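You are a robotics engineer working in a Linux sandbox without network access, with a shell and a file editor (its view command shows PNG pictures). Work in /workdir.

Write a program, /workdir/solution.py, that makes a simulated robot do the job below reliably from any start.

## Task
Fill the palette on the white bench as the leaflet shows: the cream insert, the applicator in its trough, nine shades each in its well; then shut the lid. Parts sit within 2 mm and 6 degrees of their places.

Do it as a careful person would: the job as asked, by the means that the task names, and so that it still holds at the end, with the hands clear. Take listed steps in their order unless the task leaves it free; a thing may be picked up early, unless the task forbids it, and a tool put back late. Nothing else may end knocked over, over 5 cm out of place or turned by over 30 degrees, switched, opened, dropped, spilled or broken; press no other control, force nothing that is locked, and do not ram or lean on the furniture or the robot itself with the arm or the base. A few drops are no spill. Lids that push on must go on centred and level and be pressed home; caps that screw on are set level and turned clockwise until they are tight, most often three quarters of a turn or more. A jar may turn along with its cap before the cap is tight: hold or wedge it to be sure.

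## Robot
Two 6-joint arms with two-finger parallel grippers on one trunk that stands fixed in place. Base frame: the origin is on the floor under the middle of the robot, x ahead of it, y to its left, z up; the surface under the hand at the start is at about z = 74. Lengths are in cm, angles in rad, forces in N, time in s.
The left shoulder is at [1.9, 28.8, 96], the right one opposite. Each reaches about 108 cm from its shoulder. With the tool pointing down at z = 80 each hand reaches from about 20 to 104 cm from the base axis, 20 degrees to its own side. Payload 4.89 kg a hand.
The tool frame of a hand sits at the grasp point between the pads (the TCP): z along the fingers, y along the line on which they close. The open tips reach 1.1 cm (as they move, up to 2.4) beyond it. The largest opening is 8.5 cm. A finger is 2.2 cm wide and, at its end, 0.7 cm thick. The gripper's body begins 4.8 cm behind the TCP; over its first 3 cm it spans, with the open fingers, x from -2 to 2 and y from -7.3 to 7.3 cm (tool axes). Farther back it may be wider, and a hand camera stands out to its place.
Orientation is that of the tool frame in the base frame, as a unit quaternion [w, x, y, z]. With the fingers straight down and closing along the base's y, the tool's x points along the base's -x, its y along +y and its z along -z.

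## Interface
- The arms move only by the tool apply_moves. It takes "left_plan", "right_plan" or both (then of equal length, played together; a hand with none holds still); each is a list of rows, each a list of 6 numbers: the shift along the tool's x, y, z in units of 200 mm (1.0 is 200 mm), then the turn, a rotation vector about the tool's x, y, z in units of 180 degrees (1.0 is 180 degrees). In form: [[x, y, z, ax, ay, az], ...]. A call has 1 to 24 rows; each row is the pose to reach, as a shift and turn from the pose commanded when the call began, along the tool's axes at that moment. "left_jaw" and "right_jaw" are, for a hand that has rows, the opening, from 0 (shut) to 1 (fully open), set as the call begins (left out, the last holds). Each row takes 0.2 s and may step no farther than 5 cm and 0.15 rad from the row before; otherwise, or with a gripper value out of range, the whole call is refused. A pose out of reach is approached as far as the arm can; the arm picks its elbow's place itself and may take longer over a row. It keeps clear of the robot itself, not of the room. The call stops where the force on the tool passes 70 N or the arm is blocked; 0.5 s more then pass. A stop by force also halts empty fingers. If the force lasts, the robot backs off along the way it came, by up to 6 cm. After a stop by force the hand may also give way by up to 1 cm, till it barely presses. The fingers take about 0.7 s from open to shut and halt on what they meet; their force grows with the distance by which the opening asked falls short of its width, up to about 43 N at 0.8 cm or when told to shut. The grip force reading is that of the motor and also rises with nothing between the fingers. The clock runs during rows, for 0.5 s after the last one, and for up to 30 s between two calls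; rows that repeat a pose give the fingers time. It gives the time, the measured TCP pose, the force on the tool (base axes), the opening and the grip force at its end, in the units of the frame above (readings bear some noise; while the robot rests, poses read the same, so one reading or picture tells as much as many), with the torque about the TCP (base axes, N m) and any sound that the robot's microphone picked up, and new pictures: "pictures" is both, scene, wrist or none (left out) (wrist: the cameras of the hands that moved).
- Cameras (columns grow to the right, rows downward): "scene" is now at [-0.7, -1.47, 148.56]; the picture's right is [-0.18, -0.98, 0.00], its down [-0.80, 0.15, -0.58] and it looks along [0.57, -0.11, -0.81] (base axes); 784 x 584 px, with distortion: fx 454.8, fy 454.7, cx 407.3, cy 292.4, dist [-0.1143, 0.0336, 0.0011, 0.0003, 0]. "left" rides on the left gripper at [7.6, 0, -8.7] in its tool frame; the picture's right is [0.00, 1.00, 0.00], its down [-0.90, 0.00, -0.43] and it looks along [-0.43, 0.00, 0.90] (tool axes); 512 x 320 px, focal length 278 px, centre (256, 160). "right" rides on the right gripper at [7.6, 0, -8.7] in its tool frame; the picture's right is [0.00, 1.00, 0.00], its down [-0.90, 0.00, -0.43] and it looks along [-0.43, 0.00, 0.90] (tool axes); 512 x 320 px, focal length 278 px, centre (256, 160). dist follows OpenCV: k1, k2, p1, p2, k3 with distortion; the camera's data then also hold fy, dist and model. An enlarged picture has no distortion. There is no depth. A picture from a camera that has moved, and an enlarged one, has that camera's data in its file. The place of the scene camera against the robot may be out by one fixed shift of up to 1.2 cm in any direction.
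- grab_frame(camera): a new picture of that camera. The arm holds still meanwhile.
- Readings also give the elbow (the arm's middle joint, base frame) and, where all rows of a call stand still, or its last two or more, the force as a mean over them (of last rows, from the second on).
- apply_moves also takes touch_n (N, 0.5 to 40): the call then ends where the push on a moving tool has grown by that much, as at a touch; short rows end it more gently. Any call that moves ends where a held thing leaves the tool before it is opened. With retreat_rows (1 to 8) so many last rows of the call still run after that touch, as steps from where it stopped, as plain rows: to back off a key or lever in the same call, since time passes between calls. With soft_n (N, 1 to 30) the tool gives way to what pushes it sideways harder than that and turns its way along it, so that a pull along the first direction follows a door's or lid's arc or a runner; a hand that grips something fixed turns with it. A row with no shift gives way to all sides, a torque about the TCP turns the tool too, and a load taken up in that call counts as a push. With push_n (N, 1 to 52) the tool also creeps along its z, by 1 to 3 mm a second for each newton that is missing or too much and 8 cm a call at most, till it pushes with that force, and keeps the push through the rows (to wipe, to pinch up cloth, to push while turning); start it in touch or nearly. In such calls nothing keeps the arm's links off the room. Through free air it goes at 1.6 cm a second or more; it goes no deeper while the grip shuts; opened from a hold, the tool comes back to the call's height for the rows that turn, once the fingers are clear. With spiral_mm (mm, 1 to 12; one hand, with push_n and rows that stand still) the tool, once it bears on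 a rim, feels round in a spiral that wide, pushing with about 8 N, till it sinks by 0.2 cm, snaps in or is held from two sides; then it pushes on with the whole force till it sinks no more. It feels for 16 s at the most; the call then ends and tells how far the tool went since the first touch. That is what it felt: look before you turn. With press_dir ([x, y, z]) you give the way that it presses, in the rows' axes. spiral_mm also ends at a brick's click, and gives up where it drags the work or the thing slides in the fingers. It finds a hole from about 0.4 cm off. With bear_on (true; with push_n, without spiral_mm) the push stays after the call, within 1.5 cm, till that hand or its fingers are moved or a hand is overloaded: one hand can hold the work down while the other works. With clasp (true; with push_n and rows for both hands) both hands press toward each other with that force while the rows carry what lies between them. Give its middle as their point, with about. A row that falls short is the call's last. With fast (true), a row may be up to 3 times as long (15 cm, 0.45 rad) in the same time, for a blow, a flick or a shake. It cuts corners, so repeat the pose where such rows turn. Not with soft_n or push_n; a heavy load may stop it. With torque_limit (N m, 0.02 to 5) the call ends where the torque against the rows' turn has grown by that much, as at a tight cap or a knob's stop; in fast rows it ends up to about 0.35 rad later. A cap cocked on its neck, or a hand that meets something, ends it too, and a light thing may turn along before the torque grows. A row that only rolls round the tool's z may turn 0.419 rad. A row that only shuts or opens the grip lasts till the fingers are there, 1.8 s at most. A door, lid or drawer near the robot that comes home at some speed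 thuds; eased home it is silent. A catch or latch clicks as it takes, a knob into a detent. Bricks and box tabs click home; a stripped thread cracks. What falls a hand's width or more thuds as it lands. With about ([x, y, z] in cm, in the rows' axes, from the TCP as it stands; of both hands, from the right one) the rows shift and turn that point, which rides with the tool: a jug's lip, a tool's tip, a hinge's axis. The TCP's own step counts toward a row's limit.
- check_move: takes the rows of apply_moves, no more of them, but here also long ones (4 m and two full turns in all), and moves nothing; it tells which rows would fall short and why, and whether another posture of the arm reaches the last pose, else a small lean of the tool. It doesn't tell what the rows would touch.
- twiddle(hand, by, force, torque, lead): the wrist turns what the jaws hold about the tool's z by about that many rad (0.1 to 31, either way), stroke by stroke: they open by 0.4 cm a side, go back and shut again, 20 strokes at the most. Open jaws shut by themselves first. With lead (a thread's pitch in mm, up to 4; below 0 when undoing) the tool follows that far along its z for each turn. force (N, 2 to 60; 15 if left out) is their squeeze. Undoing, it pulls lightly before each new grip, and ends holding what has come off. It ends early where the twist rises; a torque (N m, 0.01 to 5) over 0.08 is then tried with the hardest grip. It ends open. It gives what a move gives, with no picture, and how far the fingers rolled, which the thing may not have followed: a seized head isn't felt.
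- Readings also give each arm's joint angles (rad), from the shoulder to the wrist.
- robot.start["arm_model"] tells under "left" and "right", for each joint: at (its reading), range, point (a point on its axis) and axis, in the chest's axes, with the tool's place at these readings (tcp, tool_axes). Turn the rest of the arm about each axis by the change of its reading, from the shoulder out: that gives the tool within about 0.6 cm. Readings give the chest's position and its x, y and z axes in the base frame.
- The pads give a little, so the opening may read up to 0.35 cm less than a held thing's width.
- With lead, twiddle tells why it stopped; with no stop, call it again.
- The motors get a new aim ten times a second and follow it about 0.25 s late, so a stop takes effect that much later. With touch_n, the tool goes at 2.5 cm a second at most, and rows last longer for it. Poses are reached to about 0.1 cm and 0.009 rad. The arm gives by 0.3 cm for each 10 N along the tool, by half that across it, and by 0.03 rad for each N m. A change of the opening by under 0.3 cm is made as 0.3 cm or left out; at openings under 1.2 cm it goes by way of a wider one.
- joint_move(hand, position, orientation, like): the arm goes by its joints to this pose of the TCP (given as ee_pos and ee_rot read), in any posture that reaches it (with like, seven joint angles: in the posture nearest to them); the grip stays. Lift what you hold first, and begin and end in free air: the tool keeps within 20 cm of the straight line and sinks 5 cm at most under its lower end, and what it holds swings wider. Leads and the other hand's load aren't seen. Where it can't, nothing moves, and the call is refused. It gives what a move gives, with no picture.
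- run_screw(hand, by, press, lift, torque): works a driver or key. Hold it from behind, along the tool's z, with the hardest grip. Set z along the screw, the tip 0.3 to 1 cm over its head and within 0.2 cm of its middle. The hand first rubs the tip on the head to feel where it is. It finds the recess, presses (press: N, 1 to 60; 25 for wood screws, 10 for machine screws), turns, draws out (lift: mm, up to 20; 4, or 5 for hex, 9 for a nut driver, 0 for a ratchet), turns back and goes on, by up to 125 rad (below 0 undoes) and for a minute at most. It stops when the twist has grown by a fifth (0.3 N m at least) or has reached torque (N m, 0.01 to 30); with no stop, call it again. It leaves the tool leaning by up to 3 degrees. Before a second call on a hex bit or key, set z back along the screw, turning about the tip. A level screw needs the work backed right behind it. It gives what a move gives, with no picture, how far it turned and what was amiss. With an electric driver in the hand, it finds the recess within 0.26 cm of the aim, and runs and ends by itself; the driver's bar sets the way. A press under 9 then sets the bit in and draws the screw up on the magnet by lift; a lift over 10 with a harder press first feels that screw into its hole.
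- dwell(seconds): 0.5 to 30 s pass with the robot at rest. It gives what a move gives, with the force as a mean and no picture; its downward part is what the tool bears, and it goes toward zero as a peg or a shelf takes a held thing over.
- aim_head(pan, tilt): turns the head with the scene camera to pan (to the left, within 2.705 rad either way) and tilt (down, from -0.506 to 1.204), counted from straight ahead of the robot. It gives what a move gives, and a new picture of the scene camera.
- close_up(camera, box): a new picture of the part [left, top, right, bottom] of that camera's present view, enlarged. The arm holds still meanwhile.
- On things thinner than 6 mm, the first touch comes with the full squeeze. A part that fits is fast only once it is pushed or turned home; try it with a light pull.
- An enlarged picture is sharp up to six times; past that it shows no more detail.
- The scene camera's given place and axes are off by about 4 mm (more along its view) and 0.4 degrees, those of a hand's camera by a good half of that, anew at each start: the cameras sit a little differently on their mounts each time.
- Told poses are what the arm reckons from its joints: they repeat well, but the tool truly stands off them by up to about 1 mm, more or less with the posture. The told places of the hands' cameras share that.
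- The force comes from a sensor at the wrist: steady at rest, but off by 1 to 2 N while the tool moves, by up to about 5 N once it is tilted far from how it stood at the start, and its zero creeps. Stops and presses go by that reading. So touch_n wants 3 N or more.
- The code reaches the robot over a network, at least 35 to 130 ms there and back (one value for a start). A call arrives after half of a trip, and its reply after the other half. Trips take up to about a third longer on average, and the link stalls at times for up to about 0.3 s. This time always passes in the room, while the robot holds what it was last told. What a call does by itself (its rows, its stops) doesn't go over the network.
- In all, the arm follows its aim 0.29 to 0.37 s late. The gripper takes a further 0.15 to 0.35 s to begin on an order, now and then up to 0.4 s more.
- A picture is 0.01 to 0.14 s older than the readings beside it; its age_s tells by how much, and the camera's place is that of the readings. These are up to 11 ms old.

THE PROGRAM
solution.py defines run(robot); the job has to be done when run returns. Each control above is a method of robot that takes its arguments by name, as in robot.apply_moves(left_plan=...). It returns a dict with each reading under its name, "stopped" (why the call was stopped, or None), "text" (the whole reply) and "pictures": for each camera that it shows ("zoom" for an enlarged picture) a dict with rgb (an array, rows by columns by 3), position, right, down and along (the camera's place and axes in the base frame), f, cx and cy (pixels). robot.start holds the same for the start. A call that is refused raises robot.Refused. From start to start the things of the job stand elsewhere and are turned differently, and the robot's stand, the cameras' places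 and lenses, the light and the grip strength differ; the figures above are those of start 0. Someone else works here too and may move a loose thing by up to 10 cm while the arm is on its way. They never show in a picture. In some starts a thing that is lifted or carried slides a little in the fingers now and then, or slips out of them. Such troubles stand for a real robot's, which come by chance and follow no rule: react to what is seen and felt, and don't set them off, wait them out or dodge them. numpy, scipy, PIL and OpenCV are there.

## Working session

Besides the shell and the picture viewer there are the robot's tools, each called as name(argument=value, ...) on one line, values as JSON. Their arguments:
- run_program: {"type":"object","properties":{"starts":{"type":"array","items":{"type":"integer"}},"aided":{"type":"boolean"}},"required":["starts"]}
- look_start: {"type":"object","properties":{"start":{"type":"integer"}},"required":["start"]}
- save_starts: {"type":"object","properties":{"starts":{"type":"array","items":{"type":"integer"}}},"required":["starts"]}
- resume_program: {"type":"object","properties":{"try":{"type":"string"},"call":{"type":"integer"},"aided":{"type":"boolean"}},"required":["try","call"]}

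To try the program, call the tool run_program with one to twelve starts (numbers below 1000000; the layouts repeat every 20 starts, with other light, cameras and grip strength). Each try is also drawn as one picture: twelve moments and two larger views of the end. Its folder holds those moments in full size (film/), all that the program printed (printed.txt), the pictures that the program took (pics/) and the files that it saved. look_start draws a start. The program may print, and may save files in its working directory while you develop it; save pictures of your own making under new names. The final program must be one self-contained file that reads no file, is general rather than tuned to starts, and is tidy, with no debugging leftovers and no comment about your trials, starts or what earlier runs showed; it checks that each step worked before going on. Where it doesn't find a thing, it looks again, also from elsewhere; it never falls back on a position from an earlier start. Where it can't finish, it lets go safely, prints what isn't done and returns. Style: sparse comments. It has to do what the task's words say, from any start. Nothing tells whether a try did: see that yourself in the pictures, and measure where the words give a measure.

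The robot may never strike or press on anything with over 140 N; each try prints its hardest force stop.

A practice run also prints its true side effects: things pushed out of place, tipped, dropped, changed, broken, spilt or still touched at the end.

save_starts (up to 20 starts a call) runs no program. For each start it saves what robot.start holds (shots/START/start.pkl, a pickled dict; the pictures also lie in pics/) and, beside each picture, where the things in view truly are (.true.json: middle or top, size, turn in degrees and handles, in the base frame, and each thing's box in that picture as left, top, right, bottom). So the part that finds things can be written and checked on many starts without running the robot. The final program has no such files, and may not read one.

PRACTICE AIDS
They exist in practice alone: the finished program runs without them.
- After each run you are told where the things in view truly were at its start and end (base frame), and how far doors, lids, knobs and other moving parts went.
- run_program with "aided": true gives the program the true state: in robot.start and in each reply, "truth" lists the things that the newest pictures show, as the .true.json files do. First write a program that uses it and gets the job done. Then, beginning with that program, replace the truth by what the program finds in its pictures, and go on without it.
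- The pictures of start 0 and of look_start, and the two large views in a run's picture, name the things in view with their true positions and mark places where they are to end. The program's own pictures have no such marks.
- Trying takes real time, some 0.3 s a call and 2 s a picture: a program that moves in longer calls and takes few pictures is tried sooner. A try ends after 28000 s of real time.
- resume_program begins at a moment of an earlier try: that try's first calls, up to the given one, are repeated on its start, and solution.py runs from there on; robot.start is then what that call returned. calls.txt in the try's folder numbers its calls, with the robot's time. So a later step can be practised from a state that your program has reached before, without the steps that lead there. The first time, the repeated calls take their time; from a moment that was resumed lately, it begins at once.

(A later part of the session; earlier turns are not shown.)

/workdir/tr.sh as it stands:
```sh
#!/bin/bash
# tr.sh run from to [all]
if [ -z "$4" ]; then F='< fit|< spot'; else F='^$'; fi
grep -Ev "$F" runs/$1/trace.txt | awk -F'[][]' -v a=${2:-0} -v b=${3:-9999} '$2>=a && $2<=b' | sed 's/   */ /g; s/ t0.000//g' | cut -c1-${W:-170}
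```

run_program(starts=[181,182,183,189,173,174,177,229,172,175,178,179], aided=true)

```text
start 181: the program ran to its end; ended at 1220 s after 671 calls; force stops 0; side effects: none; picture: runs/068_start181/film.png
truly, at the start (base frame, cm): papaya palette middle [42.5, -9.0, 74.6], turned -174.0 degrees; nine well insert middle [56.2, -34.4, 75.4], turned -86.0 degrees; square ivory matte pan middle [44.3, 30.7, 75.5], turned -95.0 degrees; round peach metallic pan middle [46.8, -35.0, 75.5], turned -86.0 degrees; square lemon shimmer pan middle [40.4, -28.6, 75.5], turned -86.0 degrees; square pink metallic pan middle [49.2, 16.7, 75.5], turned -95.0 degrees; round coral red matte pan middle [43.8, 23.9, 75.5], turned -95.0 degrees; square marigold satin pan middle [41.3, -42.2, 75.5], turned -86.0 degrees; square lilac matte pan middle [50.3, 30.2, 75.5], turned -95.0 degrees; round berry glitter pan middle [46.4, -28.2, 75.5], turned -86.0 degrees; round cocoa satin pan middle [43.2, 17.2, 75.5], turned -95.0 degrees; sponge applicator middle [59.4, 22.7, 75.6], turned 175.0 degrees; square lagoon matte pan middle [47.2, -41.8, 75.5], turned -86.0 degrees; right eyeshadow tray middle [50.4, -34.7, 74.6], turned -86.0 degrees; round cobalt metallic pan middle [40.8, -35.4, 75.5], turned -86.0 degrees; square fern shimmer pan middle [49.7, 23.5, 75.5], turned -95.0 degrees
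truly, at the end (base frame, cm): papaya palette middle [43.2, -4.8, 74.6], turned -169.0 degrees; nine well insert middle [43.4, -5.8, 74.9], turned -169.0 degrees; square ivory matte pan middle [47.4, -8.6, 74.9], turned -79.0 degrees; round peach metallic pan middle [44.1, -9.2, 74.9], turned -134.0 degrees; square lemon shimmer pan middle [40.8, -9.8, 74.9], turned -169.0 degrees; square pink metallic pan middle [46.7, -5.2, 74.9], turned -79.0 degrees; round coral red matte pan middle [43.4, -5.7, 74.9], turned -80.0 degrees; square marigold satin pan middle [40.0, -6.5, 74.9], turned -78.0 degrees; square lilac matte pan middle [46.1, -1.8, 74.9], turned -78.0 degrees; round berry glitter pan middle [42.8, -2.6, 74.9], turned -169.0 degrees; round cocoa satin pan middle [39.4, -3.2, 74.9], turned -80.0 degrees; sponge applicator middle [42.0, 0.7, 74.7], turned 102.0 degrees; square lagoon matte pan middle [47.2, -41.8, 75.5], turned -86.0 degrees; right eyeshadow tray middle [50.4, -34.7, 74.6], turned -86.0 degrees; round cobalt metallic pan middle [40.8, -35.4, 75.5], turned -86.0 degrees; square fern shimmer pan middle [49.7, 23.5, 75.5], turned -95.0 degrees
truly, parts that move: papaya palette lid turns from 0 (shut) to 140 (open) degrees: 140 at the start, -0 to 140 on the way, -0 at the end

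start 182: the program ran to its end; ended at 876 s after 509 calls; force stops 0; side effects: none; picture: runs/068_start182/film.png
truly, at the start (base frame, cm): papaya palette middle [70.0, -5.7, 74.6], turned -154.0 degrees; nine well insert middle [73.1, -32.1, 75.4], turned -83.0 degrees; square ivory matte pan middle [56.5, 29.0, 75.5], turned -83.0 degrees; round peach metallic pan middle [63.8, -33.3, 75.5], turned -83.0 degrees; square lemon shimmer pan middle [57.0, -27.3, 75.5], turned -83.0 degrees; square pink metallic pan middle [64.1, 16.2, 75.5], turned -83.0 degrees; round coral red matte pan middle [57.3, 22.2, 75.5], turned -83.0 degrees; square marigold satin pan middle [58.7, -40.8, 75.5], turned -83.0 degrees; square lilac matte pan middle [62.4, 29.7, 75.5], turned -83.0 degrees; round berry glitter pan middle [63.0, -26.5, 75.5], turned -83.0 degrees; round cocoa satin pan middle [58.1, 15.5, 75.5], turned -83.0 degrees; sponge applicator middle [72.8, 24.1, 75.6], turned -173.0 degrees; round cobalt metallic pan middle [57.9, -34.1, 75.5], turned -83.0 degrees; right eyeshadow tray middle [67.4, -32.8, 74.6], turned -83.0 degrees; square lagoon matte pan middle [64.7, -40.0, 75.5], turned -83.0 degrees; papaya palette lid middle [75.7, -17.4, 79.7], turned to 140.0 degrees (shut 0.0, open 140.0)
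truly, at the end (base frame, cm): papaya palette middle [70.0, -5.6, 74.6], turned -154.0 degrees; nine well insert middle [70.4, -6.5, 74.9], turned -154.0 degrees; square ivory matte pan middle [75.0, -8.0, 74.9], turned -64.0 degrees; round peach metallic pan middle [71.9, -9.6, 74.9], turned -58.0 degrees; square lemon shimmer pan middle [68.8, -11.0, 74.9], turned -64.0 degrees; square pink metallic pan middle [73.5, -5.0, 74.9], turned -64.0 degrees; round coral red matte pan middle [70.4, -6.5, 74.9], turned -58.0 degrees; square marigold satin pan middle [67.3, -8.0, 74.9], turned -64.0 degrees; square lilac matte pan middle [72.0, -2.0, 74.9], turned -64.0 degrees; round berry glitter pan middle [68.9, -3.5, 74.9], turned -58.0 degrees; round cocoa satin pan middle [65.9, -5.0, 74.9], turned -58.0 degrees; sponge applicator middle [67.4, -0.4, 74.7], turned -64.0 degrees; square lagoon matte pan middle [64.7, -40.0, 75.5], turned -83.0 degrees; round cobalt metallic pan middle [57.9, -34.1, 75.5], turned -83.0 degrees; right eyeshadow tray middle [67.4, -32.8, 74.6], turned -83.0 degrees
truly, parts that move: papaya palette lid turns from 0 (shut) to 140 (open) degrees: 140 at the start, -0 to 140 on the way, -0 at the end

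start 183: the program ran to its end; ended at 1167 s after 657 calls; force stops 0; side effects: none; picture: runs/068_start183/film.png
truly, at the start (base frame, cm): papaya palette middle [50.3, -0.7, 74.6], turned -12.0 degrees; nine well insert middle [59.7, -25.4, 75.4], turned -91.0 degrees; square ivory matte pan middle [46.8, 33.6, 75.5], turned -81.0 degrees; round peach metallic pan middle [50.3, -25.3, 75.5], turned -91.0 degrees; square lemon shimmer pan middle [44.4, -18.4, 75.5], turned -91.0 degrees; square pink metallic pan middle [54.7, 21.1, 75.5], turned -81.0 degrees; round coral red matte pan middle [47.8, 26.9, 75.5], turned -81.0 degrees; square marigold satin pan middle [44.3, -32.0, 75.5], turned -91.0 degrees; square lilac matte pan middle [52.7, 34.5, 75.5], turned -81.0 degrees; round berry glitter pan middle [50.4, -18.5, 75.5], turned -91.0 degrees; round cocoa satin pan middle [48.8, 20.2, 75.5], turned -81.0 degrees; sponge applicator middle [63.3, 29.2, 75.6], turned -171.0 degrees; papaya palette lid middle [52.9, 12.0, 79.7], turned to 140.0 degrees (shut 0.0, open 140.0); square fern shimmer pan middle [53.7, 27.8, 75.5], turned -81.0 degrees; left eyeshadow tray middle [57.3, 28.3, 74.8], turned -81.0 degrees; square lagoon matte pan middle [50.3, -32.1, 75.5], turned -91.0 degrees
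truly, at the end (base frame, cm): papaya palette middle [50.1, -1.8, 74.6], turned -12.0 degrees; nine well insert middle [50.3, -0.8, 74.9], turned 169.0 degrees; square ivory matte pan middle [47.7, 3.2, 74.9], turned -12.0 degrees; round peach metallic pan middle [51.0, 2.5, 74.9], turned -101.0 degrees; square lemon shimmer pan middle [54.3, 1.9, 74.9], turned -102.0 degrees; square pink metallic pan middle [46.9, -0.1, 74.9], turned -12.0 degrees; round coral red matte pan middle [50.3, -0.9, 74.9], turned -93.0 degrees; square marigold satin pan middle [53.6, -1.5, 74.9], turned -102.0 degrees; square lilac matte pan middle [46.3, -3.4, 74.9], turned -101.0 degrees; round berry glitter pan middle [49.6, -4.2, 74.9], turned -101.0 degrees; round cocoa satin pan middle [52.9, -4.8, 74.9], turned -3.0 degrees; sponge applicator middle [48.8, -7.5, 74.7], turned -102.0 degrees; square lagoon matte pan middle [50.3, -32.1, 75.5], turned -91.0 degrees; square fern shimmer pan middle [53.7, 27.8, 75.5], turned -81.0 degrees; left eyeshadow tray middle [57.3, 28.3, 74.8], turned -81.0 degrees; right eyeshadow tray middle [53.9, -25.3, 74.6], turned -91.0 degrees
truly, parts that move: papaya palette lid turns from 0 (shut) to 140 (open) degrees: 140 at the start, -0 to 140 on the way, -0 at the end

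start 189: the program ran to its end; ended at 1019 s after 553 calls; force stops 0; side effects: none; picture: runs/068_start189/film.png
truly, at the start (base frame, cm): papaya palette middle [52.7, -10.1, 74.6], turned -13.0 degrees; nine well insert middle [62.1, -35.3, 75.4], turned -92.0 degrees; square ivory matte pan middle [45.5, 22.1, 75.5], turned -88.0 degrees; round peach metallic pan middle [52.7, -35.0, 75.5], turned -92.0 degrees; square lemon shimmer pan middle [46.9, -28.1, 75.5], turned -92.0 degrees; square pink metallic pan middle [52.0, 8.8, 75.5], turned -88.0 degrees; round coral red matte pan middle [45.7, 15.3, 75.5], turned -88.0 degrees; square marigold satin pan middle [46.5, -41.7, 75.5], turned -92.0 degrees; square lilac matte pan middle [51.5, 22.4, 75.5], turned -88.0 degrees; round berry glitter pan middle [52.9, -28.2, 75.5], turned -92.0 degrees; round cocoa satin pan middle [46.0, 8.5, 75.5], turned -88.0 degrees; sponge applicator middle [61.4, 15.9, 75.6], turned -178.0 degrees; papaya palette lid middle [55.5, 2.5, 79.7], turned to 140.0 degrees (shut 0.0, open 140.0); square lagoon matte pan middle [52.5, -41.8, 75.5], turned -92.0 degrees; round cobalt metallic pan middle [46.7, -34.9, 75.5], turned -92.0 degrees; right eyeshadow tray middle [56.3, -35.1, 74.6], turned -92.0 degrees
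truly, at the end (base frame, cm): papaya palette middle [51.9, -11.9, 74.6], turned -6.0 degrees; nine well insert middle [52.1, -10.8, 74.9], turned 174.0 degrees; square ivory matte pan middle [49.1, -7.0, 74.9], turned -96.0 degrees; round peach metallic pan middle [52.3, -7.4, 74.9], turned -96.0 degrees; square lemon shimmer pan middle [55.8, -7.9, 74.9], turned -96.0 degrees; square pink metallic pan middle [48.7, -10.5, 74.9], turned -6.0 degrees; round coral red matte pan middle [52.1, -10.8, 74.9], turned -96.0 degrees; square marigold satin pan middle [55.4, -11.2, 74.9], turned -96.0 degrees; square lilac matte pan middle [48.4, -13.8, 74.9], turned -96.0 degrees; round berry glitter pan middle [51.7, -14.3, 74.9], turned -96.0 degrees; round cocoa satin pan middle [55.1, -14.6, 74.9], turned -61.0 degrees; sponge applicator middle [51.3, -17.6, 74.7], turned -96.0 degrees; square lagoon matte pan middle [52.4, -42.8, 75.5], turned -91.0 degrees; round cobalt metallic pan middle [46.6, -35.9, 75.5], turned -91.0 degrees; right eyeshadow tray middle [56.2, -36.1, 74.6], turned -91.0 degrees
truly, parts that move: papaya palette lid turns from 0 (shut) to 140 (open) degrees: 140 at the start, -0 to 140 on the way, -0 at the end

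start 173: the program ran to its end; ended at 977 s after 541 calls; force stops 0; side effects: none; picture: runs/068_start173/film.png
truly, at the start (base frame, cm): papaya palette middle [44.2, 3.3, 74.6], turned 17.0 degrees; nine well insert middle [56.4, -23.6, 75.4], turned -77.0 degrees; square ivory matte pan middle [39.4, 37.9, 75.5], turned -78.0 degrees; round peach metallic pan middle [47.3, -25.7, 75.5], turned -77.0 degrees; square lemon shimmer pan middle [39.9, -20.4, 75.5], turned -77.0 degrees; square pink metallic pan middle [48.1, 25.9, 75.5], turned -78.0 degrees; round coral red matte pan middle [40.8, 31.3, 75.5], turned -78.0 degrees; square marigold satin pan middle [42.9, -33.7, 75.5], turned -77.0 degrees; square lilac matte pan middle [45.3, 39.2, 75.5], turned -78.0 degrees; round berry glitter pan middle [45.7, -19.1, 75.5], turned -77.0 degrees; round cocoa satin pan middle [42.2, 24.6, 75.5], turned -78.0 degrees; sponge applicator middle [56.1, 34.5, 75.6], turned -168.0 degrees; square lagoon matte pan middle [48.8, -32.3, 75.5], turned -77.0 degrees; right eyeshadow tray middle [50.8, -24.9, 74.6], turned -77.0 degrees; round cobalt metallic pan middle [41.4, -27.0, 75.5], turned -77.0 degrees; papaya palette lid middle [40.5, 15.7, 79.7], turned to 140.0 degrees (shut 0.0, open 140.0)
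truly, at the end (base frame, cm): papaya palette middle [44.2, 3.2, 74.6], turned 16.0 degrees; nine well insert middle [44.0, 4.2, 74.9], turned 16.0 degrees; square ivory matte pan middle [39.7, 6.5, 74.9], turned -73.0 degrees; round peach metallic pan middle [43.0, 7.5, 74.9], turned -56.0 degrees; square lemon shimmer pan middle [46.3, 8.4, 74.9], turned -74.0 degrees; square pink metallic pan middle [40.8, 3.2, 74.9], turned 16.0 degrees; round coral red matte pan middle [43.9, 4.1, 74.9], turned -60.0 degrees; square marigold satin pan middle [47.2, 5.2, 74.9], turned -74.0 degrees; square lilac matte pan middle [41.6, 0.0, 74.9], turned -74.0 degrees; round berry glitter pan middle [44.9, 0.9, 74.9], turned -56.0 degrees; round cocoa satin pan middle [48.1, 1.9, 74.9], turned 16.0 degrees; sponge applicator middle [45.8, -2.3, 74.7], turned -73.0 degrees; square lagoon matte pan middle [48.8, -32.3, 75.5], turned -77.0 degrees; square fern shimmer pan middle [46.7, 32.5, 75.5], turned -78.0 degrees; left eyeshadow tray middle [50.2, 33.3, 74.8], turned -78.0 degrees; round cobalt metallic pan middle [41.4, -27.0, 75.5], turned -77.0 degrees
truly, parts that move: papaya palette lid turns from 0 (shut) to 140 (open) degrees: 140 at the start, -0 to 140 on the way, -0 at the end

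start 174: the program ran to its end; ended at 992 s after 559 calls; force stops 0; side effects: none; picture: runs/068_start174/film.png
truly, at the start (base frame, cm): papaya palette middle [38.5, -11.6, 74.6], turned -160.0 degrees; nine well insert middle [51.6, -39.6, 75.4], turned -93.0 degrees; square ivory matte pan middle [39.0, 24.7, 75.5], turned -91.0 degrees; round peach metallic pan middle [42.2, -39.2, 75.5], turned -93.0 degrees; square lemon shimmer pan middle [36.5, -32.1, 75.5], turned -93.0 degrees; square pink metallic pan middle [44.8, 11.0, 75.5], turned -91.0 degrees; round coral red matte pan middle [38.9, 17.9, 75.5], turned -91.0 degrees; square marigold satin pan middle [35.9, -45.7, 75.5], turned -93.0 degrees; square lilac matte pan middle [45.0, 24.6, 75.5], turned -91.0 degrees; round berry glitter pan middle [42.5, -32.4, 75.5], turned -93.0 degrees; round cocoa satin pan middle [38.8, 11.1, 75.5], turned -91.0 degrees; sponge applicator middle [54.6, 17.6, 75.6], turned 179.0 degrees; square lagoon matte pan middle [41.9, -46.0, 75.5], turned -93.0 degrees; right eyeshadow tray middle [45.8, -39.4, 74.6], turned -93.0 degrees; round cobalt metallic pan middle [36.2, -38.9, 75.5], turned -93.0 degrees; leaflet middle [76.7, -17.0, 87.3], turned -83.0 degrees
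truly, at the end (base frame, cm): papaya palette middle [39.3, -10.0, 74.6], turned -161.0 degrees; nine well insert middle [39.7, -11.0, 74.9], turned -161.0 degrees; square ivory matte pan middle [43.9, -13.2, 74.9], turned -72.0 degrees; round peach metallic pan middle [40.8, -14.2, 74.9], turned -71.0 degrees; square lemon shimmer pan middle [37.5, -15.2, 74.9], turned -162.0 degrees; square pink metallic pan middle [42.8, -9.9, 74.9], turned -72.0 degrees; round coral red matte pan middle [39.7, -11.0, 74.9], turned -72.0 degrees; square marigold satin pan middle [36.4, -12.0, 74.9], turned -70.0 degrees; square lilac matte pan middle [41.9, -6.7, 74.9], turned -71.0 degrees; round berry glitter pan middle [38.5, -7.7, 74.9], turned -162.0 degrees; round cocoa satin pan middle [35.4, -8.8, 74.9], turned -72.0 degrees; sponge applicator middle [37.4, -4.5, 74.7], turned 108.0 degrees; square lagoon matte pan middle [41.9, -46.0, 75.5], turned -93.0 degrees; right eyeshadow tray middle [45.8, -39.3, 74.6], turned -93.0 degrees; round cobalt metallic pan middle [36.2, -38.9, 75.5], turned -93.0 degrees
truly, parts that move: papaya palette lid turns from 0 (shut) to 140 (open) degrees: 140 at the start, -0 to 140 on the way, -0 at the end

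start 177: the program ran to its end; ended at 920 s after 542 calls; force stops 0; side effects: none; picture: runs/068_start177/film.png
truly, at the start (base frame, cm): papaya palette middle [63.6, 1.0, 74.6], turned -173.0 degrees; nine well insert middle [73.3, -28.7, 75.4], turned -88.0 degrees; square ivory matte pan middle [56.3, 36.7, 75.5], turned -102.0 degrees; round peach metallic pan middle [63.9, -29.0, 75.5], turned -88.0 degrees; square lemon shimmer pan middle [57.7, -22.3, 75.5], turned -88.0 degrees; square pink metallic pan middle [59.5, 22.2, 75.5], turned -102.0 degrees; round coral red matte pan middle [55.0, 30.0, 75.5], turned -102.0 degrees; square marigold satin pan middle [58.1, -35.9, 75.5], turned -88.0 degrees; square lilac matte pan middle [62.2, 35.5, 75.5], turned -102.0 degrees; round berry glitter pan middle [63.7, -22.2, 75.5], turned -88.0 degrees; round cocoa satin pan middle [53.6, 23.4, 75.5], turned -102.0 degrees; sponge applicator middle [70.3, 26.9, 75.6], turned 168.0 degrees; round cobalt metallic pan middle [57.9, -29.1, 75.5], turned -88.0 degrees; square lagoon matte pan middle [64.1, -35.7, 75.5], turned -88.0 degrees; square fern shimmer pan middle [60.9, 28.8, 75.5], turned -102.0 degrees; left eyeshadow tray middle [64.4, 28.1, 74.8], turned -102.0 degrees
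truly, at the end (base frame, cm): papaya palette middle [63.7, 1.0, 74.6], turned -173.0 degrees; nine well insert middle [63.7, 0.0, 74.9], turned 7.0 degrees; square ivory matte pan middle [67.4, -3.0, 74.9], turned -173.0 degrees; round peach metallic pan middle [64.1, -3.4, 74.9], turned -82.0 degrees; square lemon shimmer pan middle [60.7, -3.8, 74.9], turned -174.0 degrees; square pink metallic pan middle [67.1, 0.3, 74.9], turned -83.0 degrees; round coral red matte pan middle [63.7, 0.0, 74.9], turned -102.0 degrees; square marigold satin pan middle [60.4, -0.4, 74.9], turned -83.0 degrees; square lilac matte pan middle [66.7, 3.7, 74.9], turned -84.0 degrees; round berry glitter pan middle [63.4, 3.4, 74.9], turned -155.0 degrees; round cocoa satin pan middle [60.0, 3.0, 74.9], turned -96.0 degrees; sponge applicator middle [62.9, 6.8, 74.7], turned 97.0 degrees; square lagoon matte pan middle [64.1, -35.7, 75.5], turned -88.0 degrees; round cobalt metallic pan middle [57.9, -29.1, 75.5], turned -88.0 degrees; square fern shimmer pan middle [60.9, 28.8, 75.5], turned -102.0 degrees; left eyeshadow tray middle [64.4, 28.1, 74.8], turned -102.0 degrees
truly, parts that move: papaya palette lid turns from 0 (shut) to 140 (open) degrees: 140 at the start, -0 to 140 on the way, -0 at the end

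start 229: the program ran to its end; ended at 907 s after 511 calls; force stops 0; side effects: none; picture: runs/068_start229/film.png
truly, at the start (base frame, cm): papaya palette middle [52.7, -10.1, 74.6], turned -13.0 degrees; nine well insert middle [62.1, -35.3, 75.4], turned -92.0 degrees; square ivory matte pan middle [45.5, 22.1, 75.5], turned -88.0 degrees; round peach metallic pan middle [52.7, -35.0, 75.5], turned -92.0 degrees; square lemon shimmer pan middle [46.9, -28.1, 75.5], turned -92.0 degrees; square pink metallic pan middle [52.0, 8.8, 75.5], turned -88.0 degrees; round coral red matte pan middle [45.7, 15.3, 75.5], turned -88.0 degrees; square marigold satin pan middle [46.5, -41.7, 75.5], turned -92.0 degrees; square lilac matte pan middle [51.5, 22.4, 75.5], turned -88.0 degrees; round berry glitter pan middle [52.9, -28.2, 75.5], turned -92.0 degrees; round cocoa satin pan middle [46.0, 8.5, 75.5], turned -88.0 degrees; sponge applicator middle [61.4, 15.9, 75.6], turned -178.0 degrees; square lagoon matte pan middle [52.5, -41.8, 75.5], turned -92.0 degrees; round cobalt metallic pan middle [46.7, -34.9, 75.5], turned -92.0 degrees; right eyeshadow tray middle [56.3, -35.1, 74.6], turned -92.0 degrees; papaya palette lid middle [55.5, 2.5, 79.7], turned to 140.0 degrees (shut 0.0, open 140.0)
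truly, at the end (base frame, cm): papaya palette middle [51.5, -13.1, 74.6], turned -9.0 degrees; nine well insert middle [51.7, -12.1, 74.9], turned 171.0 degrees; square ivory matte pan middle [48.7, -8.2, 74.9], turned -99.0 degrees; round peach metallic pan middle [52.1, -8.8, 74.9], turned -99.0 degrees; square lemon shimmer pan middle [55.5, -9.3, 74.9], turned -96.0 degrees; square pink metallic pan middle [48.4, -11.6, 74.9], turned -9.0 degrees; round coral red matte pan middle [51.6, -12.1, 74.9], turned -99.0 degrees; square marigold satin pan middle [55.1, -12.6, 74.9], turned -98.0 degrees; square lilac matte pan middle [47.8, -15.0, 74.9], turned -99.0 degrees; round berry glitter pan middle [51.2, -15.4, 74.9], turned -98.0 degrees; round cocoa satin pan middle [54.5, -15.9, 74.9], turned -81.0 degrees; sponge applicator middle [50.6, -18.8, 74.7], turned -99.0 degrees; square lagoon matte pan middle [52.5, -41.9, 75.5], turned -92.0 degrees; round cobalt metallic pan middle [46.7, -34.9, 75.5], turned -92.0 degrees; right eyeshadow tray middle [56.3, -35.2, 74.6], turned -92.0 degrees
truly, parts that move: papaya palette lid turns from 0 (shut) to 140 (open) degrees: 140 at the start, -0 to 140 on the way, -0 at the end

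start 172: the program ran to its end; ended at 1219 s after 699 calls; force stops 0; side effects: none; picture: runs/068_start172/film.png
truly, at the start (base frame, cm): papaya palette middle [46.1, -6.2, 74.6], turned 85.0 degrees; nine well insert middle [51.8, -38.7, 75.4], turned -90.0 degrees; square ivory matte pan middle [33.8, 24.1, 75.5], turned -74.0 degrees; round peach metallic pan middle [42.4, -38.6, 75.5], turned -90.0 degrees; square lemon shimmer pan middle [36.4, -31.8, 75.5], turned -90.0 degrees; square pink metallic pan middle [43.3, 12.7, 75.5], turned -74.0 degrees; round coral red matte pan middle [35.7, 17.6, 75.5], turned -74.0 degrees; square marigold satin pan middle [36.4, -45.4, 75.5], turned -90.0 degrees; square lilac matte pan middle [39.5, 25.8, 75.5], turned -74.0 degrees; round berry glitter pan middle [42.4, -31.8, 75.5], turned -90.0 degrees; round cocoa satin pan middle [37.5, 11.0, 75.5], turned -74.0 degrees; sponge applicator middle [50.7, 21.9, 75.6], turned -164.0 degrees; leaflet middle [78.3, -1.7, 87.3], turned -87.0 degrees; square fern shimmer pan middle [41.4, 19.2, 75.5], turned -74.0 degrees; left eyeshadow tray middle [44.9, 20.2, 74.8], turned -74.0 degrees; papaya palette lid middle [33.2, -5.1, 79.7], turned to 140.0 degrees (shut 0.0, open 140.0)
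truly, at the end (base frame, cm): papaya palette middle [46.4, -5.3, 74.6], turned 84.0 degrees; nine well insert middle [45.3, -5.2, 74.9], turned -6.0 degrees; square ivory matte pan middle [41.5, -8.3, 74.9], turned -95.0 degrees; round peach metallic pan middle [41.9, -4.9, 74.9], turned -95.0 degrees; square lemon shimmer pan middle [42.3, -1.5, 74.9], turned -95.0 degrees; square pink metallic pan middle [45.0, -8.5, 74.9], turned -96.0 degrees; round coral red matte pan middle [45.2, -5.1, 74.9], turned -77.0 degrees; square marigold satin pan middle [45.6, -1.8, 74.9], turned -96.0 degrees; square lilac matte pan middle [48.3, -8.9, 74.9], turned -96.0 degrees; round berry glitter pan middle [48.6, -5.5, 74.9], turned -96.0 degrees; round cocoa satin pan middle [49.1, -2.2, 74.9], turned -78.0 degrees; sponge applicator middle [51.9, -5.9, 74.7], turned -6.0 degrees; square lagoon matte pan middle [42.4, -45.4, 75.5], turned -90.0 degrees; right eyeshadow tray middle [46.0, -38.6, 74.6], turned -90.0 degrees; round cobalt metallic pan middle [36.4, -38.6, 75.5], turned -90.0 degrees
truly, parts that move: papaya palette lid turns from 0 (shut) to 140 (open) degrees: 140 at the start, -0 to 140 on the way, -0 at the end

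start 175: the program ran to its end; ended at 786 s after 467 calls; force stops 0; side effects: none; picture: runs/068_start175/film.png
truly, at the start (base frame, cm): papaya palette middle [56.7, -2.5, 74.6], turned -62.0 degrees; nine well insert middle [68.0, -32.5, 75.4], turned -92.0 degrees; square ivory matte pan middle [52.7, 35.0, 75.5], turned -91.0 degrees; round peach metallic pan middle [58.6, -32.2, 75.5], turned -92.0 degrees; square lemon shimmer pan middle [52.8, -25.3, 75.5], turned -92.0 degrees; square pink metallic pan middle [58.3, 21.3, 75.5], turned -91.0 degrees; round coral red matte pan middle [52.5, 28.2, 75.5], turned -91.0 degrees; square marigold satin pan middle [52.5, -38.9, 75.5], turned -92.0 degrees; square lilac matte pan middle [58.7, 34.9, 75.5], turned -91.0 degrees; round berry glitter pan middle [58.8, -25.5, 75.5], turned -92.0 degrees; round cocoa satin pan middle [52.3, 21.4, 75.5], turned -91.0 degrees; sponge applicator middle [68.2, 27.8, 75.6], turned 179.0 degrees; round cobalt metallic pan middle [52.6, -32.1, 75.5], turned -92.0 degrees; square lagoon matte pan middle [58.5, -39.0, 75.5], turned -92.0 degrees; right eyeshadow tray middle [62.2, -32.3, 74.6], turned -92.0 degrees; papaya palette lid middle [68.1, 3.5, 79.7], turned to 140.0 degrees (shut 0.0, open 140.0)
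truly, at the end (base frame, cm): papaya palette middle [56.6, -2.5, 74.6], turned -63.0 degrees; nine well insert middle [57.5, -2.0, 74.9], turned -153.0 degrees; square ivory matte pan middle [59.1, 2.6, 74.9], turned -152.0 degrees; round peach metallic pan middle [60.6, -0.5, 74.9], turned -63.0 degrees; square lemon shimmer pan middle [62.1, -3.5, 74.9], turned -63.0 degrees; square pink metallic pan middle [56.0, 1.1, 74.9], turned -63.0 degrees; round coral red matte pan middle [57.5, -2.0, 74.9], turned -63.0 degrees; square marigold satin pan middle [59.1, -5.0, 74.9], turned -63.0 degrees; square lilac matte pan middle [53.0, -0.5, 74.9], turned -63.0 degrees; round berry glitter pan middle [54.5, -3.5, 74.9], turned -63.0 degrees; round cocoa satin pan middle [56.0, -6.5, 74.9], turned -63.0 degrees; sponge applicator middle [51.5, -5.1, 74.7], turned 27.0 degrees; square lagoon matte pan middle [58.5, -39.0, 75.5], turned -92.0 degrees; round cobalt metallic pan middle [52.6, -32.1, 75.5], turned -92.0 degrees; right eyeshadow tray middle [62.2, -32.3, 74.6], turned -92.0 degrees; square fern shimmer pan middle [58.6, 28.1, 75.5], turned -91.0 degrees
truly, parts that move: papaya palette lid turns from 0 (shut) to 140 (open) degrees: 140 at the start, -0 to 140 on the way, -0 at the end

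start 178: the program ran to its end; ended at 1608 s after 881 calls; force stops 0; side effects: none; picture: runs/068_start178/film.png
truly, at the start (base frame, cm): papaya palette middle [63.8, -13.2, 74.6], turned -46.0 degrees; nine well insert middle [65.7, -42.3, 75.4], turned -83.0 degrees; square ivory matte pan middle [50.3, 20.6, 75.5], turned -77.0 degrees; round peach metallic pan middle [56.4, -43.3, 75.5], turned -83.0 degrees; square lemon shimmer pan middle [49.6, -37.3, 75.5], turned -83.0 degrees; square pink metallic pan middle [59.2, 8.7, 75.5], turned -77.0 degrees; round coral red matte pan middle [51.8, 14.0, 75.5], turned -77.0 degrees; square marigold satin pan middle [51.2, -50.8, 75.5], turned -83.0 degrees; square lilac matte pan middle [56.1, 21.9, 75.5], turned -77.0 degrees; round berry glitter pan middle [55.6, -36.6, 75.5], turned -83.0 degrees; round cocoa satin pan middle [53.3, 7.3, 75.5], turned -77.0 degrees; sponge applicator middle [67.1, 17.5, 75.6], turned -167.0 degrees; square fern shimmer pan middle [57.6, 15.3, 75.5], turned -77.0 degrees; left eyeshadow tray middle [61.2, 16.1, 74.8], turned -77.0 degrees; papaya palette lid middle [73.2, -4.2, 79.7], turned to 140.0 degrees (shut 0.0, open 140.0); square lagoon matte pan middle [57.1, -50.1, 75.5], turned -83.0 degrees
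truly, at the end (base frame, cm): papaya palette middle [64.3, -5.8, 74.6], turned -100.0 degrees; nine well insert middle [65.4, -6.0, 74.9], turned -10.0 degrees; square ivory matte pan middle [69.4, -3.2, 74.9], turned -100.0 degrees; round peach metallic pan middle [68.8, -6.6, 74.9], turned -82.0 degrees; square lemon shimmer pan middle [68.2, -9.9, 74.9], turned -101.0 degrees; square pink metallic pan middle [65.9, -2.7, 74.9], turned -100.0 degrees; round coral red matte pan middle [65.4, -6.0, 74.9], turned -84.0 degrees; square marigold satin pan middle [64.8, -9.3, 74.9], turned -101.0 degrees; square lilac matte pan middle [62.6, -2.1, 74.9], turned -100.0 degrees; round berry glitter pan middle [62.1, -5.4, 74.9], turned -108.0 degrees; round cocoa satin pan middle [61.4, -8.7, 74.9], turned -86.0 degrees; sponge applicator middle [58.6, -4.7, 74.7], turned 173.0 degrees; round cobalt metallic pan middle [50.4, -44.0, 75.5], turned -83.0 degrees; square lagoon matte pan middle [57.1, -50.1, 75.5], turned -83.0 degrees; right eyeshadow tray middle [59.9, -42.9, 74.6], turned -83.0 degrees
truly, parts that move: papaya palette lid turns from 0 (shut) to 140 (open) degrees: 140 at the start, -0 to 140 on the way, -0 at the end

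start 179: the program ran to its end; ended at 1001 s after 546 calls; force stops 0; side effects: none; picture: runs/068_start179/film.png
truly, at the start (base frame, cm): papaya palette middle [48.6, -9.8, 74.6], turned 8.0 degrees; nine well insert middle [55.0, -36.6, 75.4], turned -88.0 degrees; square ivory matte pan middle [39.0, 30.3, 75.5], turned -81.0 degrees; round peach metallic pan middle [45.6, -36.9, 75.5], turned -88.0 degrees; square lemon shimmer pan middle [39.4, -30.3, 75.5], turned -88.0 degrees; square pink metallic pan middle [47.1, 17.8, 75.5], turned -81.0 degrees; round coral red matte pan middle [40.0, 23.6, 75.5], turned -81.0 degrees; square marigold satin pan middle [39.8, -43.9, 75.5], turned -88.0 degrees; square lilac matte pan middle [44.9, 31.2, 75.5], turned -81.0 degrees; round berry glitter pan middle [45.4, -30.1, 75.5], turned -88.0 degrees; round cocoa satin pan middle [41.1, 16.9, 75.5], turned -81.0 degrees; sponge applicator middle [55.5, 26.1, 75.6], turned -171.0 degrees; papaya palette lid middle [46.7, 3.0, 79.7], turned to 140.0 degrees (shut 0.0, open 140.0); square lagoon matte pan middle [45.8, -43.7, 75.5], turned -88.0 degrees; right eyeshadow tray middle [49.2, -36.8, 74.6], turned -88.0 degrees; round cobalt metallic pan middle [39.6, -37.1, 75.5], turned -88.0 degrees
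truly, at the end (base frame, cm): papaya palette middle [48.6, -9.4, 74.6], turned 8.0 degrees; nine well insert middle [48.4, -8.4, 74.9], turned 8.0 degrees; square ivory matte pan middle [44.6, -5.5, 74.9], turned -83.0 degrees; round peach metallic pan middle [47.9, -4.9, 74.9], turned -82.0 degrees; square lemon shimmer pan middle [51.3, -4.5, 74.9], turned -81.0 degrees; square pink metallic pan middle [45.0, -8.8, 74.9], turned -81.0 degrees; round coral red matte pan middle [48.4, -8.4, 74.9], turned -72.0 degrees; square marigold satin pan middle [51.7, -7.9, 74.9], turned -82.0 degrees; square lilac matte pan middle [45.5, -12.2, 74.9], turned -83.0 degrees; round berry glitter pan middle [48.8, -11.7, 74.9], turned -80.0 degrees; round cocoa satin pan middle [52.2, -11.3, 74.9], turned -73.0 degrees; sponge applicator middle [49.3, -15.0, 74.7], turned -82.0 degrees; square lagoon matte pan middle [45.8, -43.7, 75.5], turned -88.0 degrees; right eyeshadow tray middle [49.2, -36.8, 74.6], turned -88.0 degrees; round cobalt metallic pan middle [39.6, -37.1, 75.5], turned -88.0 degrees; square fern shimmer pan middle [46.0, 24.5, 75.5], turned -81.0 degrees
truly, parts that move: papaya palette lid turns from 0 (shut) to 140 (open) degrees: 140 at the start, -0 to 140 on the way, -0 at the end
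```

```bash
cd /workdir; python3 sm.py 068; cat runs/068_*/printed.txt; grep -n "slide_palette\| grip \|< measure_palette\|!!" runs/068_start178/trace.txt | cut -c1-170
```

```text
068_start172 l inse:g+ appl:g+ ivor:gf+ peac:g+ lemo:g+ pink:g-P-P-P-P+ OVER:+--L-L++++-+ OVER:++++-++ cora:g+ mari:g+ lila:g+ berr:g+ coco:g+ OVER:++++++++-+++ LID:{heard: click@685}+
      END inse 0.06 appl 0.22 ivor 0.15 peac 0.10 lemo 0.06 pink 0.07 cora 0.18 mari 0.11 lila 0.09 berr 0.14 coco 0.04 pal [46.4, -5.3] 84.0
068_start173 ll inse:g+ appl:g-L+ OVER:++ ivor:g+ peac:g+ lemo:g+ pink:g+ cora:g+ mari:g[LOST@337]Al+ OVER:++++-+++-+ lila:g+ berr:g+ coco:g+ OVER:++++-+-+++-+++ LID:{heard: click@527}+
      END inse 0.09 appl 0.03 ivor 0.04 peac 0.03 lemo 0.06 pink 0.17 cora 0.11 mari 0.06 lila 0.02 berr 0.07 coco 0.03 pal [44.2, 3.2] 16.0
068_start174 lloo inse:g+ appl:g+ ivor:g+ peac:g+ lemo:DDg+ OVER:++++-+ pink:g+ cora:g+ mari:g+ lila:g+ berr:Sg+ coco:g+ OVER:++++-+-++-++++ LID:{heard: click@545}[LOST@554]+
      END inse 0.06 appl 0.07 ivor 0.12 peac 0.05 lemo 0.12 pink 0.06 cora 0.06 mari 0.10 lila 0.15 berr 0.09 coco 0.12 pal [39.3, -10.0] -161.0
068_start175 l inse:g+ appl:g+ ivor:g+ peac:g+ lemo:g+ pink:g+ cora:g+ mari:g+ lila:g+ berr:g+ coco:g+ OVER:++++-++++-+++ LID:{heard: click@453}+
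      END inse 0.04 appl 0.03 ivor 0.09 peac 0.04 lemo 0.01 pink 0.09 cora 0.04 mari 0.06 lila 0.05 berr 0.07 coco 0.11 pal [56.6, -2.5] -63.0
068_start177 l inse:g+ appl:g+ ivor:g+ peac:g+ lemo:g+ pink:g+ cora:g+ mari:g+ lila:g+ berr:g+ coco:g+ OVER:+++++-++-+-+++ LID:{heard: click@527}+
      END inse 0.13 appl 0.14 ivor 0.22 peac 0.14 lemo 0.17 pink 0.13 cora 0.13 mari 0.08 lila 0.10 berr 0.07 coco 0.09 pal [63.7, 1.0] -173.0
068_start178 l inse:g-g+ OVER:+ appl:g+ ivor:g+ peac:g+ lemo:g-P-P-Pfff-Pfff-P[LOST@411]ff+ OVER:+--L-L-L-R+++--P+ OVER:++++--P+ OVER:++++-+ pink:g+ cora:g+ mari:g+ lila:gf+ berr:g+ coco:g+ OVER:++++--P+-+++-+++ OVER:++++++++-+++ LID:{heard: click@867}+
      END inse 0.07 appl 0.11 ivor 0.13 peac 0.12 lemo 0.11 pink 0.07 cora 0.07 mari 0.06 lila 0.06 berr 0.11 coco 0.04 pal [64.3, -5.8] -100.0
068_start179 l inse:g+ appl:g+ ivor:g+ peac:g-P-P+ OVER:++++ lemo:g+ pink:g+ cora:g+ mari:g+ lila:g+ berr:g+ coco:g+ OVER:++++-+++-+-+++ LID:{heard: click@532}+
      END inse 0.07 appl 0.14 ivor 0.04 peac 0.12 lemo 0.05 pink 0.09 cora 0.07 mari 0.12 lila 0.06 berr 0.13 coco 0.10 pal [48.6, -9.4] 8.0
068_start181 ll inse:g[LOST@47]g+ OVER:+ appl:g+ ivor:g+ peac:g+ lemo:Dg+ OVER:++++-+ pink:g+ cora:g+ mari:g+ lila:g[LOST@424]g+ OVER:+++++-++-+-+ berr:SWDg+ OVER:+++++-++-+-++ coco:g+ OVER:+++++-++-+-+++ LID:{heard: click@657}+
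      END inse 0.03 appl 0.18 ivor 0.08 peac 0.06 lemo 0.09 pink 0.04 cora 0.13 mari 0.07 lila 0.05 berr 0.12 coco 0.06 pal [43.2, -4.8] -169.0
068_start182 l inse:g+ appl:g+ ivor:g+ peac:g+ lemo:g+ pink:g+ cora:g+ mari:g+ lila:g+ berr:g+ coco:g+ OVER:++++-+-++-++++ LID:{heard: click@495}+
      END inse 0.07 appl 0.09 ivor 0.11 peac 0.05 lemo 0.13 pink 0.06 cora 0.07 mari 0.11 lila 0.03 berr 0.07 coco 0.03 pal [70.0, -5.6] -154.0
068_start183 lll inse:g-g+ OVER:+ appl:g+ ivor:g+ peac:g+ lemo:g+ pink:SllDg+ OVER:++++++ cora:g+ mari:g+ lila:g-P-P+ OVER:++++++++-+ berr:g+ coco:g+ OVER:++++++++-+++ LID:{heard: click@643}+
      END inse 0.03 appl 0.17 ivor 0.06 peac 0.06 lemo 0.03 pink 0.08 cora 0.13 mari 0.07 lila 0.02 berr 0.10 coco 0.07 pal [50.1, -1.8] -12.0
068_start189 l inse:g+ appl:g+ ivor:g+ peac:g+ lemo:g+ pink:DDDADg+ OVER:++++++ cora:g+ mari:g+ lila:g+ berr:g+ coco:g+ OVER:+++++++++++ OVER:++++++++-+++ LID:{heard: click@539}+
      END inse 0.11 appl 0.02 ivor 0.17 peac 0.10 lemo 0.09 pink 0.07 cora 0.11 mari 0.01 lila 0.15 berr 0.08 coco 0.06 pal [51.9, -11.9] -6.0
068_start229 l inse:g+ appl:g+ ivor:g+ peac:g+ lemo:g+ pink:Dg+ OVER:++++-++ cora:g+ mari:g+ lila:g+ berr:g+ coco:g+ OVER:+++++++-+-+++ LID:{heard: click@497}+
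      END inse 0.05 appl 0.02 ivor 0.14 peac 0.14 lemo 0.08 pink 0.12 cora 0.07 mari 0.08 lila 0.11 berr 0.07 coco 0.05 pal [51.5, -13.1] -9.0
49:[15]   < measure_palette  right -> V8
76:[37]  < grip  right insert <65.72 -42.14 75.61 y6.4 t0.001> <65.72 -42.14 77.18 y-83.6 t0.000> True -> <0.00 0.02 -1.61 y-0.0 t0.013>
162:[71]  < grip  right insert <64.70 -12.20 75.29 y43.7 t0.044> <64.70 -12.30 76.97 y43.7 t0.044> True -> <-0.06 0.12 -1.75 y-0.2 t0.004>
204:[122]   < measure_palette  left -> V36
231:[144]  < grip  left applicator <67.11 17.43 75.67 y102.8 t0.000> <67.11 17.43 77.58 y-77.2 t0.000> True -> <-0.02 0.03 -1.95 y0.1 t0.012>
288:[183]  < grip  left ivory <50.30 20.57 75.70 y12.9 t0.000> <50.31 20.55 77.55 y12.9 t0.000> True -> <0.06 0.02 -1.88 y-0.1 t0.018>
333:[221]  < grip  right peach <56.41 -43.23 75.65 y-0.0 t0.000> <56.41 -43.34 77.50 y-0.0 t0.000> True -> <-0.02 0.12 -1.83 y0.0 t0.012>
385:[252]  < grip  right lemon <49.64 -37.15 75.65 y6.4 t0.000> <49.65 -37.25 77.50 y6.4 t0.000> True -> <0.06 0.10 -1.81 y-0.5 t0.012>
535:[356]  < measure_palette  right -> V92
600:[387]  < measure_palette  right -> V101
657:[411]   !! stopped in row 3 (right hand): the held thing left the tool; the commanded pose is now the measured one
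696:[422]  < measure_palette  right -> V109
1169:[602]  < grip  left pink <59.06 9.07 75.70 y12.2 t0.000> <59.06 9.07 77.55 y12.2 t0.000> True -> <-0.03 -0.01 -1.81 y0.1 t0.019>
1214:[633]  < grip  left coral <51.77 14.41 75.70 y0.0 t0.000> <51.77 14.42 77.55 y0.0 t0.000> True -> <0.02 -0.01 -1.86 y0.0 t0.013>
1259:[669]  < grip  right marigold <51.23 -50.68 75.65 y6.4 t0.000> <51.24 -50.78 77.50 y6.4 t0.000> True -> <-0.03 0.10 -1.89 y0.0 t0.011>
1313:[702]  < grip  left lilac <56.16 22.34 75.70 y12.3 t0.000> <56.16 22.35 77.55 y12.3 t0.000> True -> <-0.03 -0.01 -1.89 y0.2 t0.014>
1383:[741]  < grip  right berry <55.64 -36.46 75.65 y-0.0 t0.000> <55.64 -36.56 77.50 y-0.0 t0.000> True -> <-0.03 0.10 -1.87 y0.0 t0.004>
1428:[777]  < grip  left cocoa <53.20 7.80 75.70 y-0.0 t0.000> <53.20 7.81 77.55 y-0.0 t0.000> True -> <-0.02 -0.02 -1.83 y0.0 t0.005>
1670:[863] < measure_palette  right -> V231
1672:[867]  !!  heard: click
```

```bash
cd /workdir && W=190 ./tr.sh 068_start178 252 425 | grep -v "< measure lemon\|< route" | head -150
```

```text
[252] < in_hand right V73 lemon <0.03 0.10 -1.81 y-0.0 t0.006> (0.07 0.06 0.01 0.00 0.01 0.02) -> <0.06 0.10 -1.81 y-0.5 t0.012>
[252] TRUE held lemon [-0.032 -0.017 -1.785] tilt 1 est <0.06 0.10 -1.81 y-0.5 t0.012>
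[252] < grip right lemon <49.64 -37.15 75.65 y6.4> <49.65 -37.25 77.50 y6.4> True -> <0.06 0.10 -1.81 y-0.5 t0.012>
[255] < in_hand right V74 lemon <0.06 0.10 -1.81 y-0.5 t0.012> (0.00 0.06 0.25 0.00 0.02 0.02) -> <0.06 0.10 -1.74 y-0.3 t0.019>
[255] AIM right lemon [ 0.069 -0.052] tips 1.34
[255] TRUE held lemon [-0.015 0.046 -1.855] tilt 0 est <0.06 0.10 -1.74 y-0.3 t0.019>
[255] < find_place right V74 lemon -> <69.46 -12.36 75.07 y-46.4>
[259] < feel_to right <69.51 -12.50 77.64 y43.9 t0.004> 0.15 -> False
[261] settle 2 [ 0.019 -0.008 -0.008 0. -0.004 0.001]
[262] < in_hand right V76 lemon <0.06 0.10 -1.74 y-0.3 t0.019> (0.00 0.06 0.25 0.00 0.02 0.02) -> <0.06 0.09 -1.76 y-0.3 t0.021>
[262] AIM right lemon [0.002 0.015] tips 0.06
[262] TRUE held lemon [-0.049 0.028 -1.875] tilt 0 est <0.06 0.09 -1.76 y-0.3 t0.021>
[262] < find_place right V76 lemon -> <69.45 -12.36 75.07 y-46.4>
[263] jaw 2.68 -> 2.72 0.20 lift 2.30 <69.48 -12.49 77.74 y43.9 t0.008>
[263] < put_in right lemon <0.06 0.10 -1.81 y-0.5 t0.012> -> None
[265] jaw 3.40 -> 3.40 0.00 lift 0.10 <69.45 -12.48 78.24 y43.9 t0.007>
[273] < find_place right V77 lemon -> <69.51 -12.41 75.07 y-46.4>
[273] < find_place right V78 lemon -> <69.51 -12.40 75.08 y-46.4>
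[273] < find_place right V79 lemon -> <69.53 -12.42 75.07 y-46.4>
[273] < check right lemon (V77 V78 V79) -> <69.39 -12.32 75.20 y-45.4 t0.127>
[273] < is_seated right lemon <69.39 -12.32 75.20 y-45.4 t0.127> -> False
[273] > shove_home right lemon <69.39 -12.32 75.20 y-45.4 t0.127> <69.52 -12.41 75.07 y-46.4> 0.00
[276] < find_place right V80 lemon -> <69.51 -12.45 75.07 y-46.7>
[283] settle 7 [ 0.01 -0.022 -0.045 0.002 0.003 0.001]
[284] < feel_to right <69.35 -12.39 77.60 y-46.4 t0.020> 0.10 -> False
[290] settle 6 [ 0.017 0. 0.004 -0.004 -0.002 0.001]
[291] jaw 2.99 -> 3.00 0.00 lift 1.00 <69.34 -12.38 77.53 y-46.4 t0.019>
[292] jaw 2.68 -> 2.68 0.00 lift 1.20 <69.34 -12.38 77.53 y-46.4 t0.019>
[294] jaw 3.30 -> 3.28 0.00 lift 0.60 <69.34 -12.38 78.10 y-46.4 t0.019>
[294] < shove_home -> None
[302] < find_place right V81 lemon -> <69.51 -12.41 75.07 y-46.4>
[302] < find_place right V82 lemon -> <69.50 -12.39 75.08 y-46.4>
[302] < find_place right V83 lemon -> <69.51 -12.42 75.07 y-46.4>
[302] < check right lemon (V81 V82 V83) -> <69.41 -12.33 75.16 y-46.3 t0.212>
[302] < is_seated right lemon <69.41 -12.33 75.16 y-46.3 t0.212> -> False
[302] > shove_home right lemon <69.41 -12.33 75.16 y-46.3 t0.212> <69.51 -12.41 75.07 y-46.4> 0.02
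[305] < find_place right V84 lemon -> <69.49 -12.36 75.07 y-46.0>
[310] settle 5 [ 0.005 -0.02 0.044 -0.001 0.001 0.003]
[311] < feel_to right <69.46 -12.35 77.58 y43.5 t0.020> 0.10 -> False
[314] settle 3 [-0.016 -0.013 0.014 0. -0. 0.003]
[315] jaw 3.07 -> 3.00 0.80 lift 1.50 <69.47 -12.35 77.52 y43.4 t0.022>
[316] jaw 2.68 -> 2.72 0.30 lift 0.90 <69.48 -12.35 77.54 y43.4 t0.022>
[318] jaw 3.45 -> 3.52 0.20 lift -0.60 <69.48 -12.36 78.07 y43.4 t0.022>
[318] < shove_home -> None
[326] < find_place right V85 lemon -> <69.14 -11.94 75.07 y-47.1>
[326] < find_place right V86 lemon -> <69.16 -11.94 75.07 y-47.2>
[326] < find_place right V87 lemon -> <69.14 -11.95 75.07 y-47.1>
[326] < check right lemon (V85 V86 V87) -> <69.46 -12.22 75.26 y43.0 t0.131>
[326] < is_seated right lemon <69.46 -12.22 75.26 y43.0 t0.131> -> False
[326] > shove_home right lemon <69.46 -12.22 75.26 y43.0 t0.131> <69.15 -11.94 75.07 y-47.1> 0.04
[329] < find_place right V88 lemon -> <69.16 -11.93 75.07 y-47.1>
[332] settle 3 [-0.002 -0.013 -0.006 -0.003 0.003 0.001]
[333] < feel_to right <69.17 -11.88 77.56 y42.8 t0.020> 0.10 -> False
[340] settle 7 [ 0.011 0.029 0.045 0. 0. -0.005]
[341] jaw 3.70 -> 3.72 0.20 lift 0.60 <69.19 -11.92 77.45 y43.2 t0.022>
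[342] jaw 3.36 -> 3.40 0.20 lift 1.20 <69.20 -11.92 77.48 y43.1 t0.020>
[343] jaw 3.02 -> 3.00 0.10 lift 2.10 <69.19 -11.92 77.51 y43.1 t0.023>
[344] jaw 2.68 -> 2.72 0.40 lift 4.10 <69.21 -11.93 77.55 y43.1 t0.026>
[346] jaw 4.04 -> 4.00 0.10 lift -0.50 <69.20 -11.89 78.05 y43.1 t0.023>
[346] < shove_home -> None
[354] < find_place right V89 lemon -> None
[354] < find_place right V90 lemon -> None
[354] < find_place right V91 lemon -> None
[356] < measure_palette right -> V92
[362] < find_place right V93 lemon -> <68.91 -10.72 75.07 y-57.4>
[362] < find_place right V94 lemon -> <68.94 -10.74 75.07 y-57.5>
[362] < find_place right V95 lemon -> <68.94 -10.77 75.07 y-57.5>
[362] < check right lemon (V93 V94 V95) -> <69.06 -10.92 75.25 y33.3 t0.118>
[362] < is_seated right lemon <69.06 -10.92 75.25 y33.3 t0.118> -> False
[362] > shove_home right lemon <69.06 -10.92 75.25 y33.3 t0.118> <68.93 -10.74 75.07 y-57.5> 0.06
[365] < find_place right V96 lemon -> <68.93 -10.73 75.07 y-57.3>
[368] settle 3 [ 0.009 -0.004 -0.026 -0. 0.007 -0.004]
[369] < feel_to right <68.93 -10.71 77.54 y32.7 t0.021> 0.10 -> False
[370] settle 1 [-0.007 0.006 0.025 -0.005 -0.001 -0.003]
[371] jaw 3.35 -> 3.32 0.00 lift 1.60 <68.92 -10.69 77.48 y32.6 t0.024>
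[372] jaw 3.01 -> 3.04 1.00 lift 1.00 <68.95 -10.71 77.53 y32.6 t0.016>
[373] jaw 2.68 -> 2.68 1.70 lift 2.60 <68.99 -10.73 77.55 y32.6 t0.022>
[375] jaw 3.68 -> 3.64 0.10 lift 0.30 <68.95 -10.72 78.03 y32.6 t0.016>
[375] < shove_home -> None
[383] < find_place right V97 lemon -> None
[383] < find_place right V98 lemon -> None
[383] < find_place right V99 lemon -> None
[387] < measure_palette right -> V101
[393] < find_place right V102 lemon -> <68.82 -9.99 75.07 y-100.7>
[393] < find_place right V103 lemon -> <68.86 -10.00 75.08 y-100.7>
[393] < find_place right V104 lemon -> <68.83 -10.00 75.07 y-100.6>
[393] < check right lemon (V102 V103 V104) -> <69.12 -10.41 75.38 y22.9 t0.180>
[393] < is_seated right lemon <69.12 -10.41 75.38 y22.9 t0.180> -> False
[393] > shove_home right lemon <69.12 -10.41 75.38 y22.9 t0.180> <68.84 -10.00 75.07 y-100.7> 0.07
[396] < find_place right V105 lemon -> <68.78 -9.99 75.07 y-100.7>
[402] settle 6 [ 0.014 0.012 -0.01 0.003 0. 0.003]
[403] < feel_to right <68.76 -10.34 77.50 y79.2 t0.002> 0.10 -> False
[404] settle 1 [0.016 0.002 0. 0.003 0. 0.003]
[405] jaw 4.59 -> 4.64 0.10 lift 1.40 <68.75 -10.35 77.42 y79.1 t0.003>
[406] jaw 4.28 -> 4.24 0.20 lift 1.50 <68.76 -10.35 77.42 y79.1 t0.003>
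[407] jaw 3.96 -> 4.00 1.10 lift 2.20 <68.79 -10.37 77.45 y79.0 t0.006>
[408] jaw 3.64 -> 3.72 0.30 lift 1.80 <68.79 -10.37 77.49 y79.0 t0.007>
[409] jaw 3.32 -> 3.32 1.60 lift 1.70 <68.83 -10.38 77.54 y79.0 t0.003>
[410] jaw 3.00 -> 3.04 0.70 lift 3.70 <68.79 -10.31 77.55 y79.1 t0.003>
[411] !! stopped in row 3 (right hand): the held thing left the tool; the commanded pose is now the measured one
[411] jaw 2.68 -> 2.28 0.10 lift 3.90 <68.87 -10.31 77.78 y79.0 t0.007>
[413] jaw 4.91 -> 4.92 0.10 lift 0.80 <68.83 -10.31 78.29 y79.0 t0.007>
[413] < shove_home -> None
[420] < find_place right V106 lemon -> None
[420] < find_place right V107 lemon -> <68.06 -9.95 75.07 y-99.3>
[420] < find_place right V108 lemon -> None
[422] < measure_palette right -> V109
```

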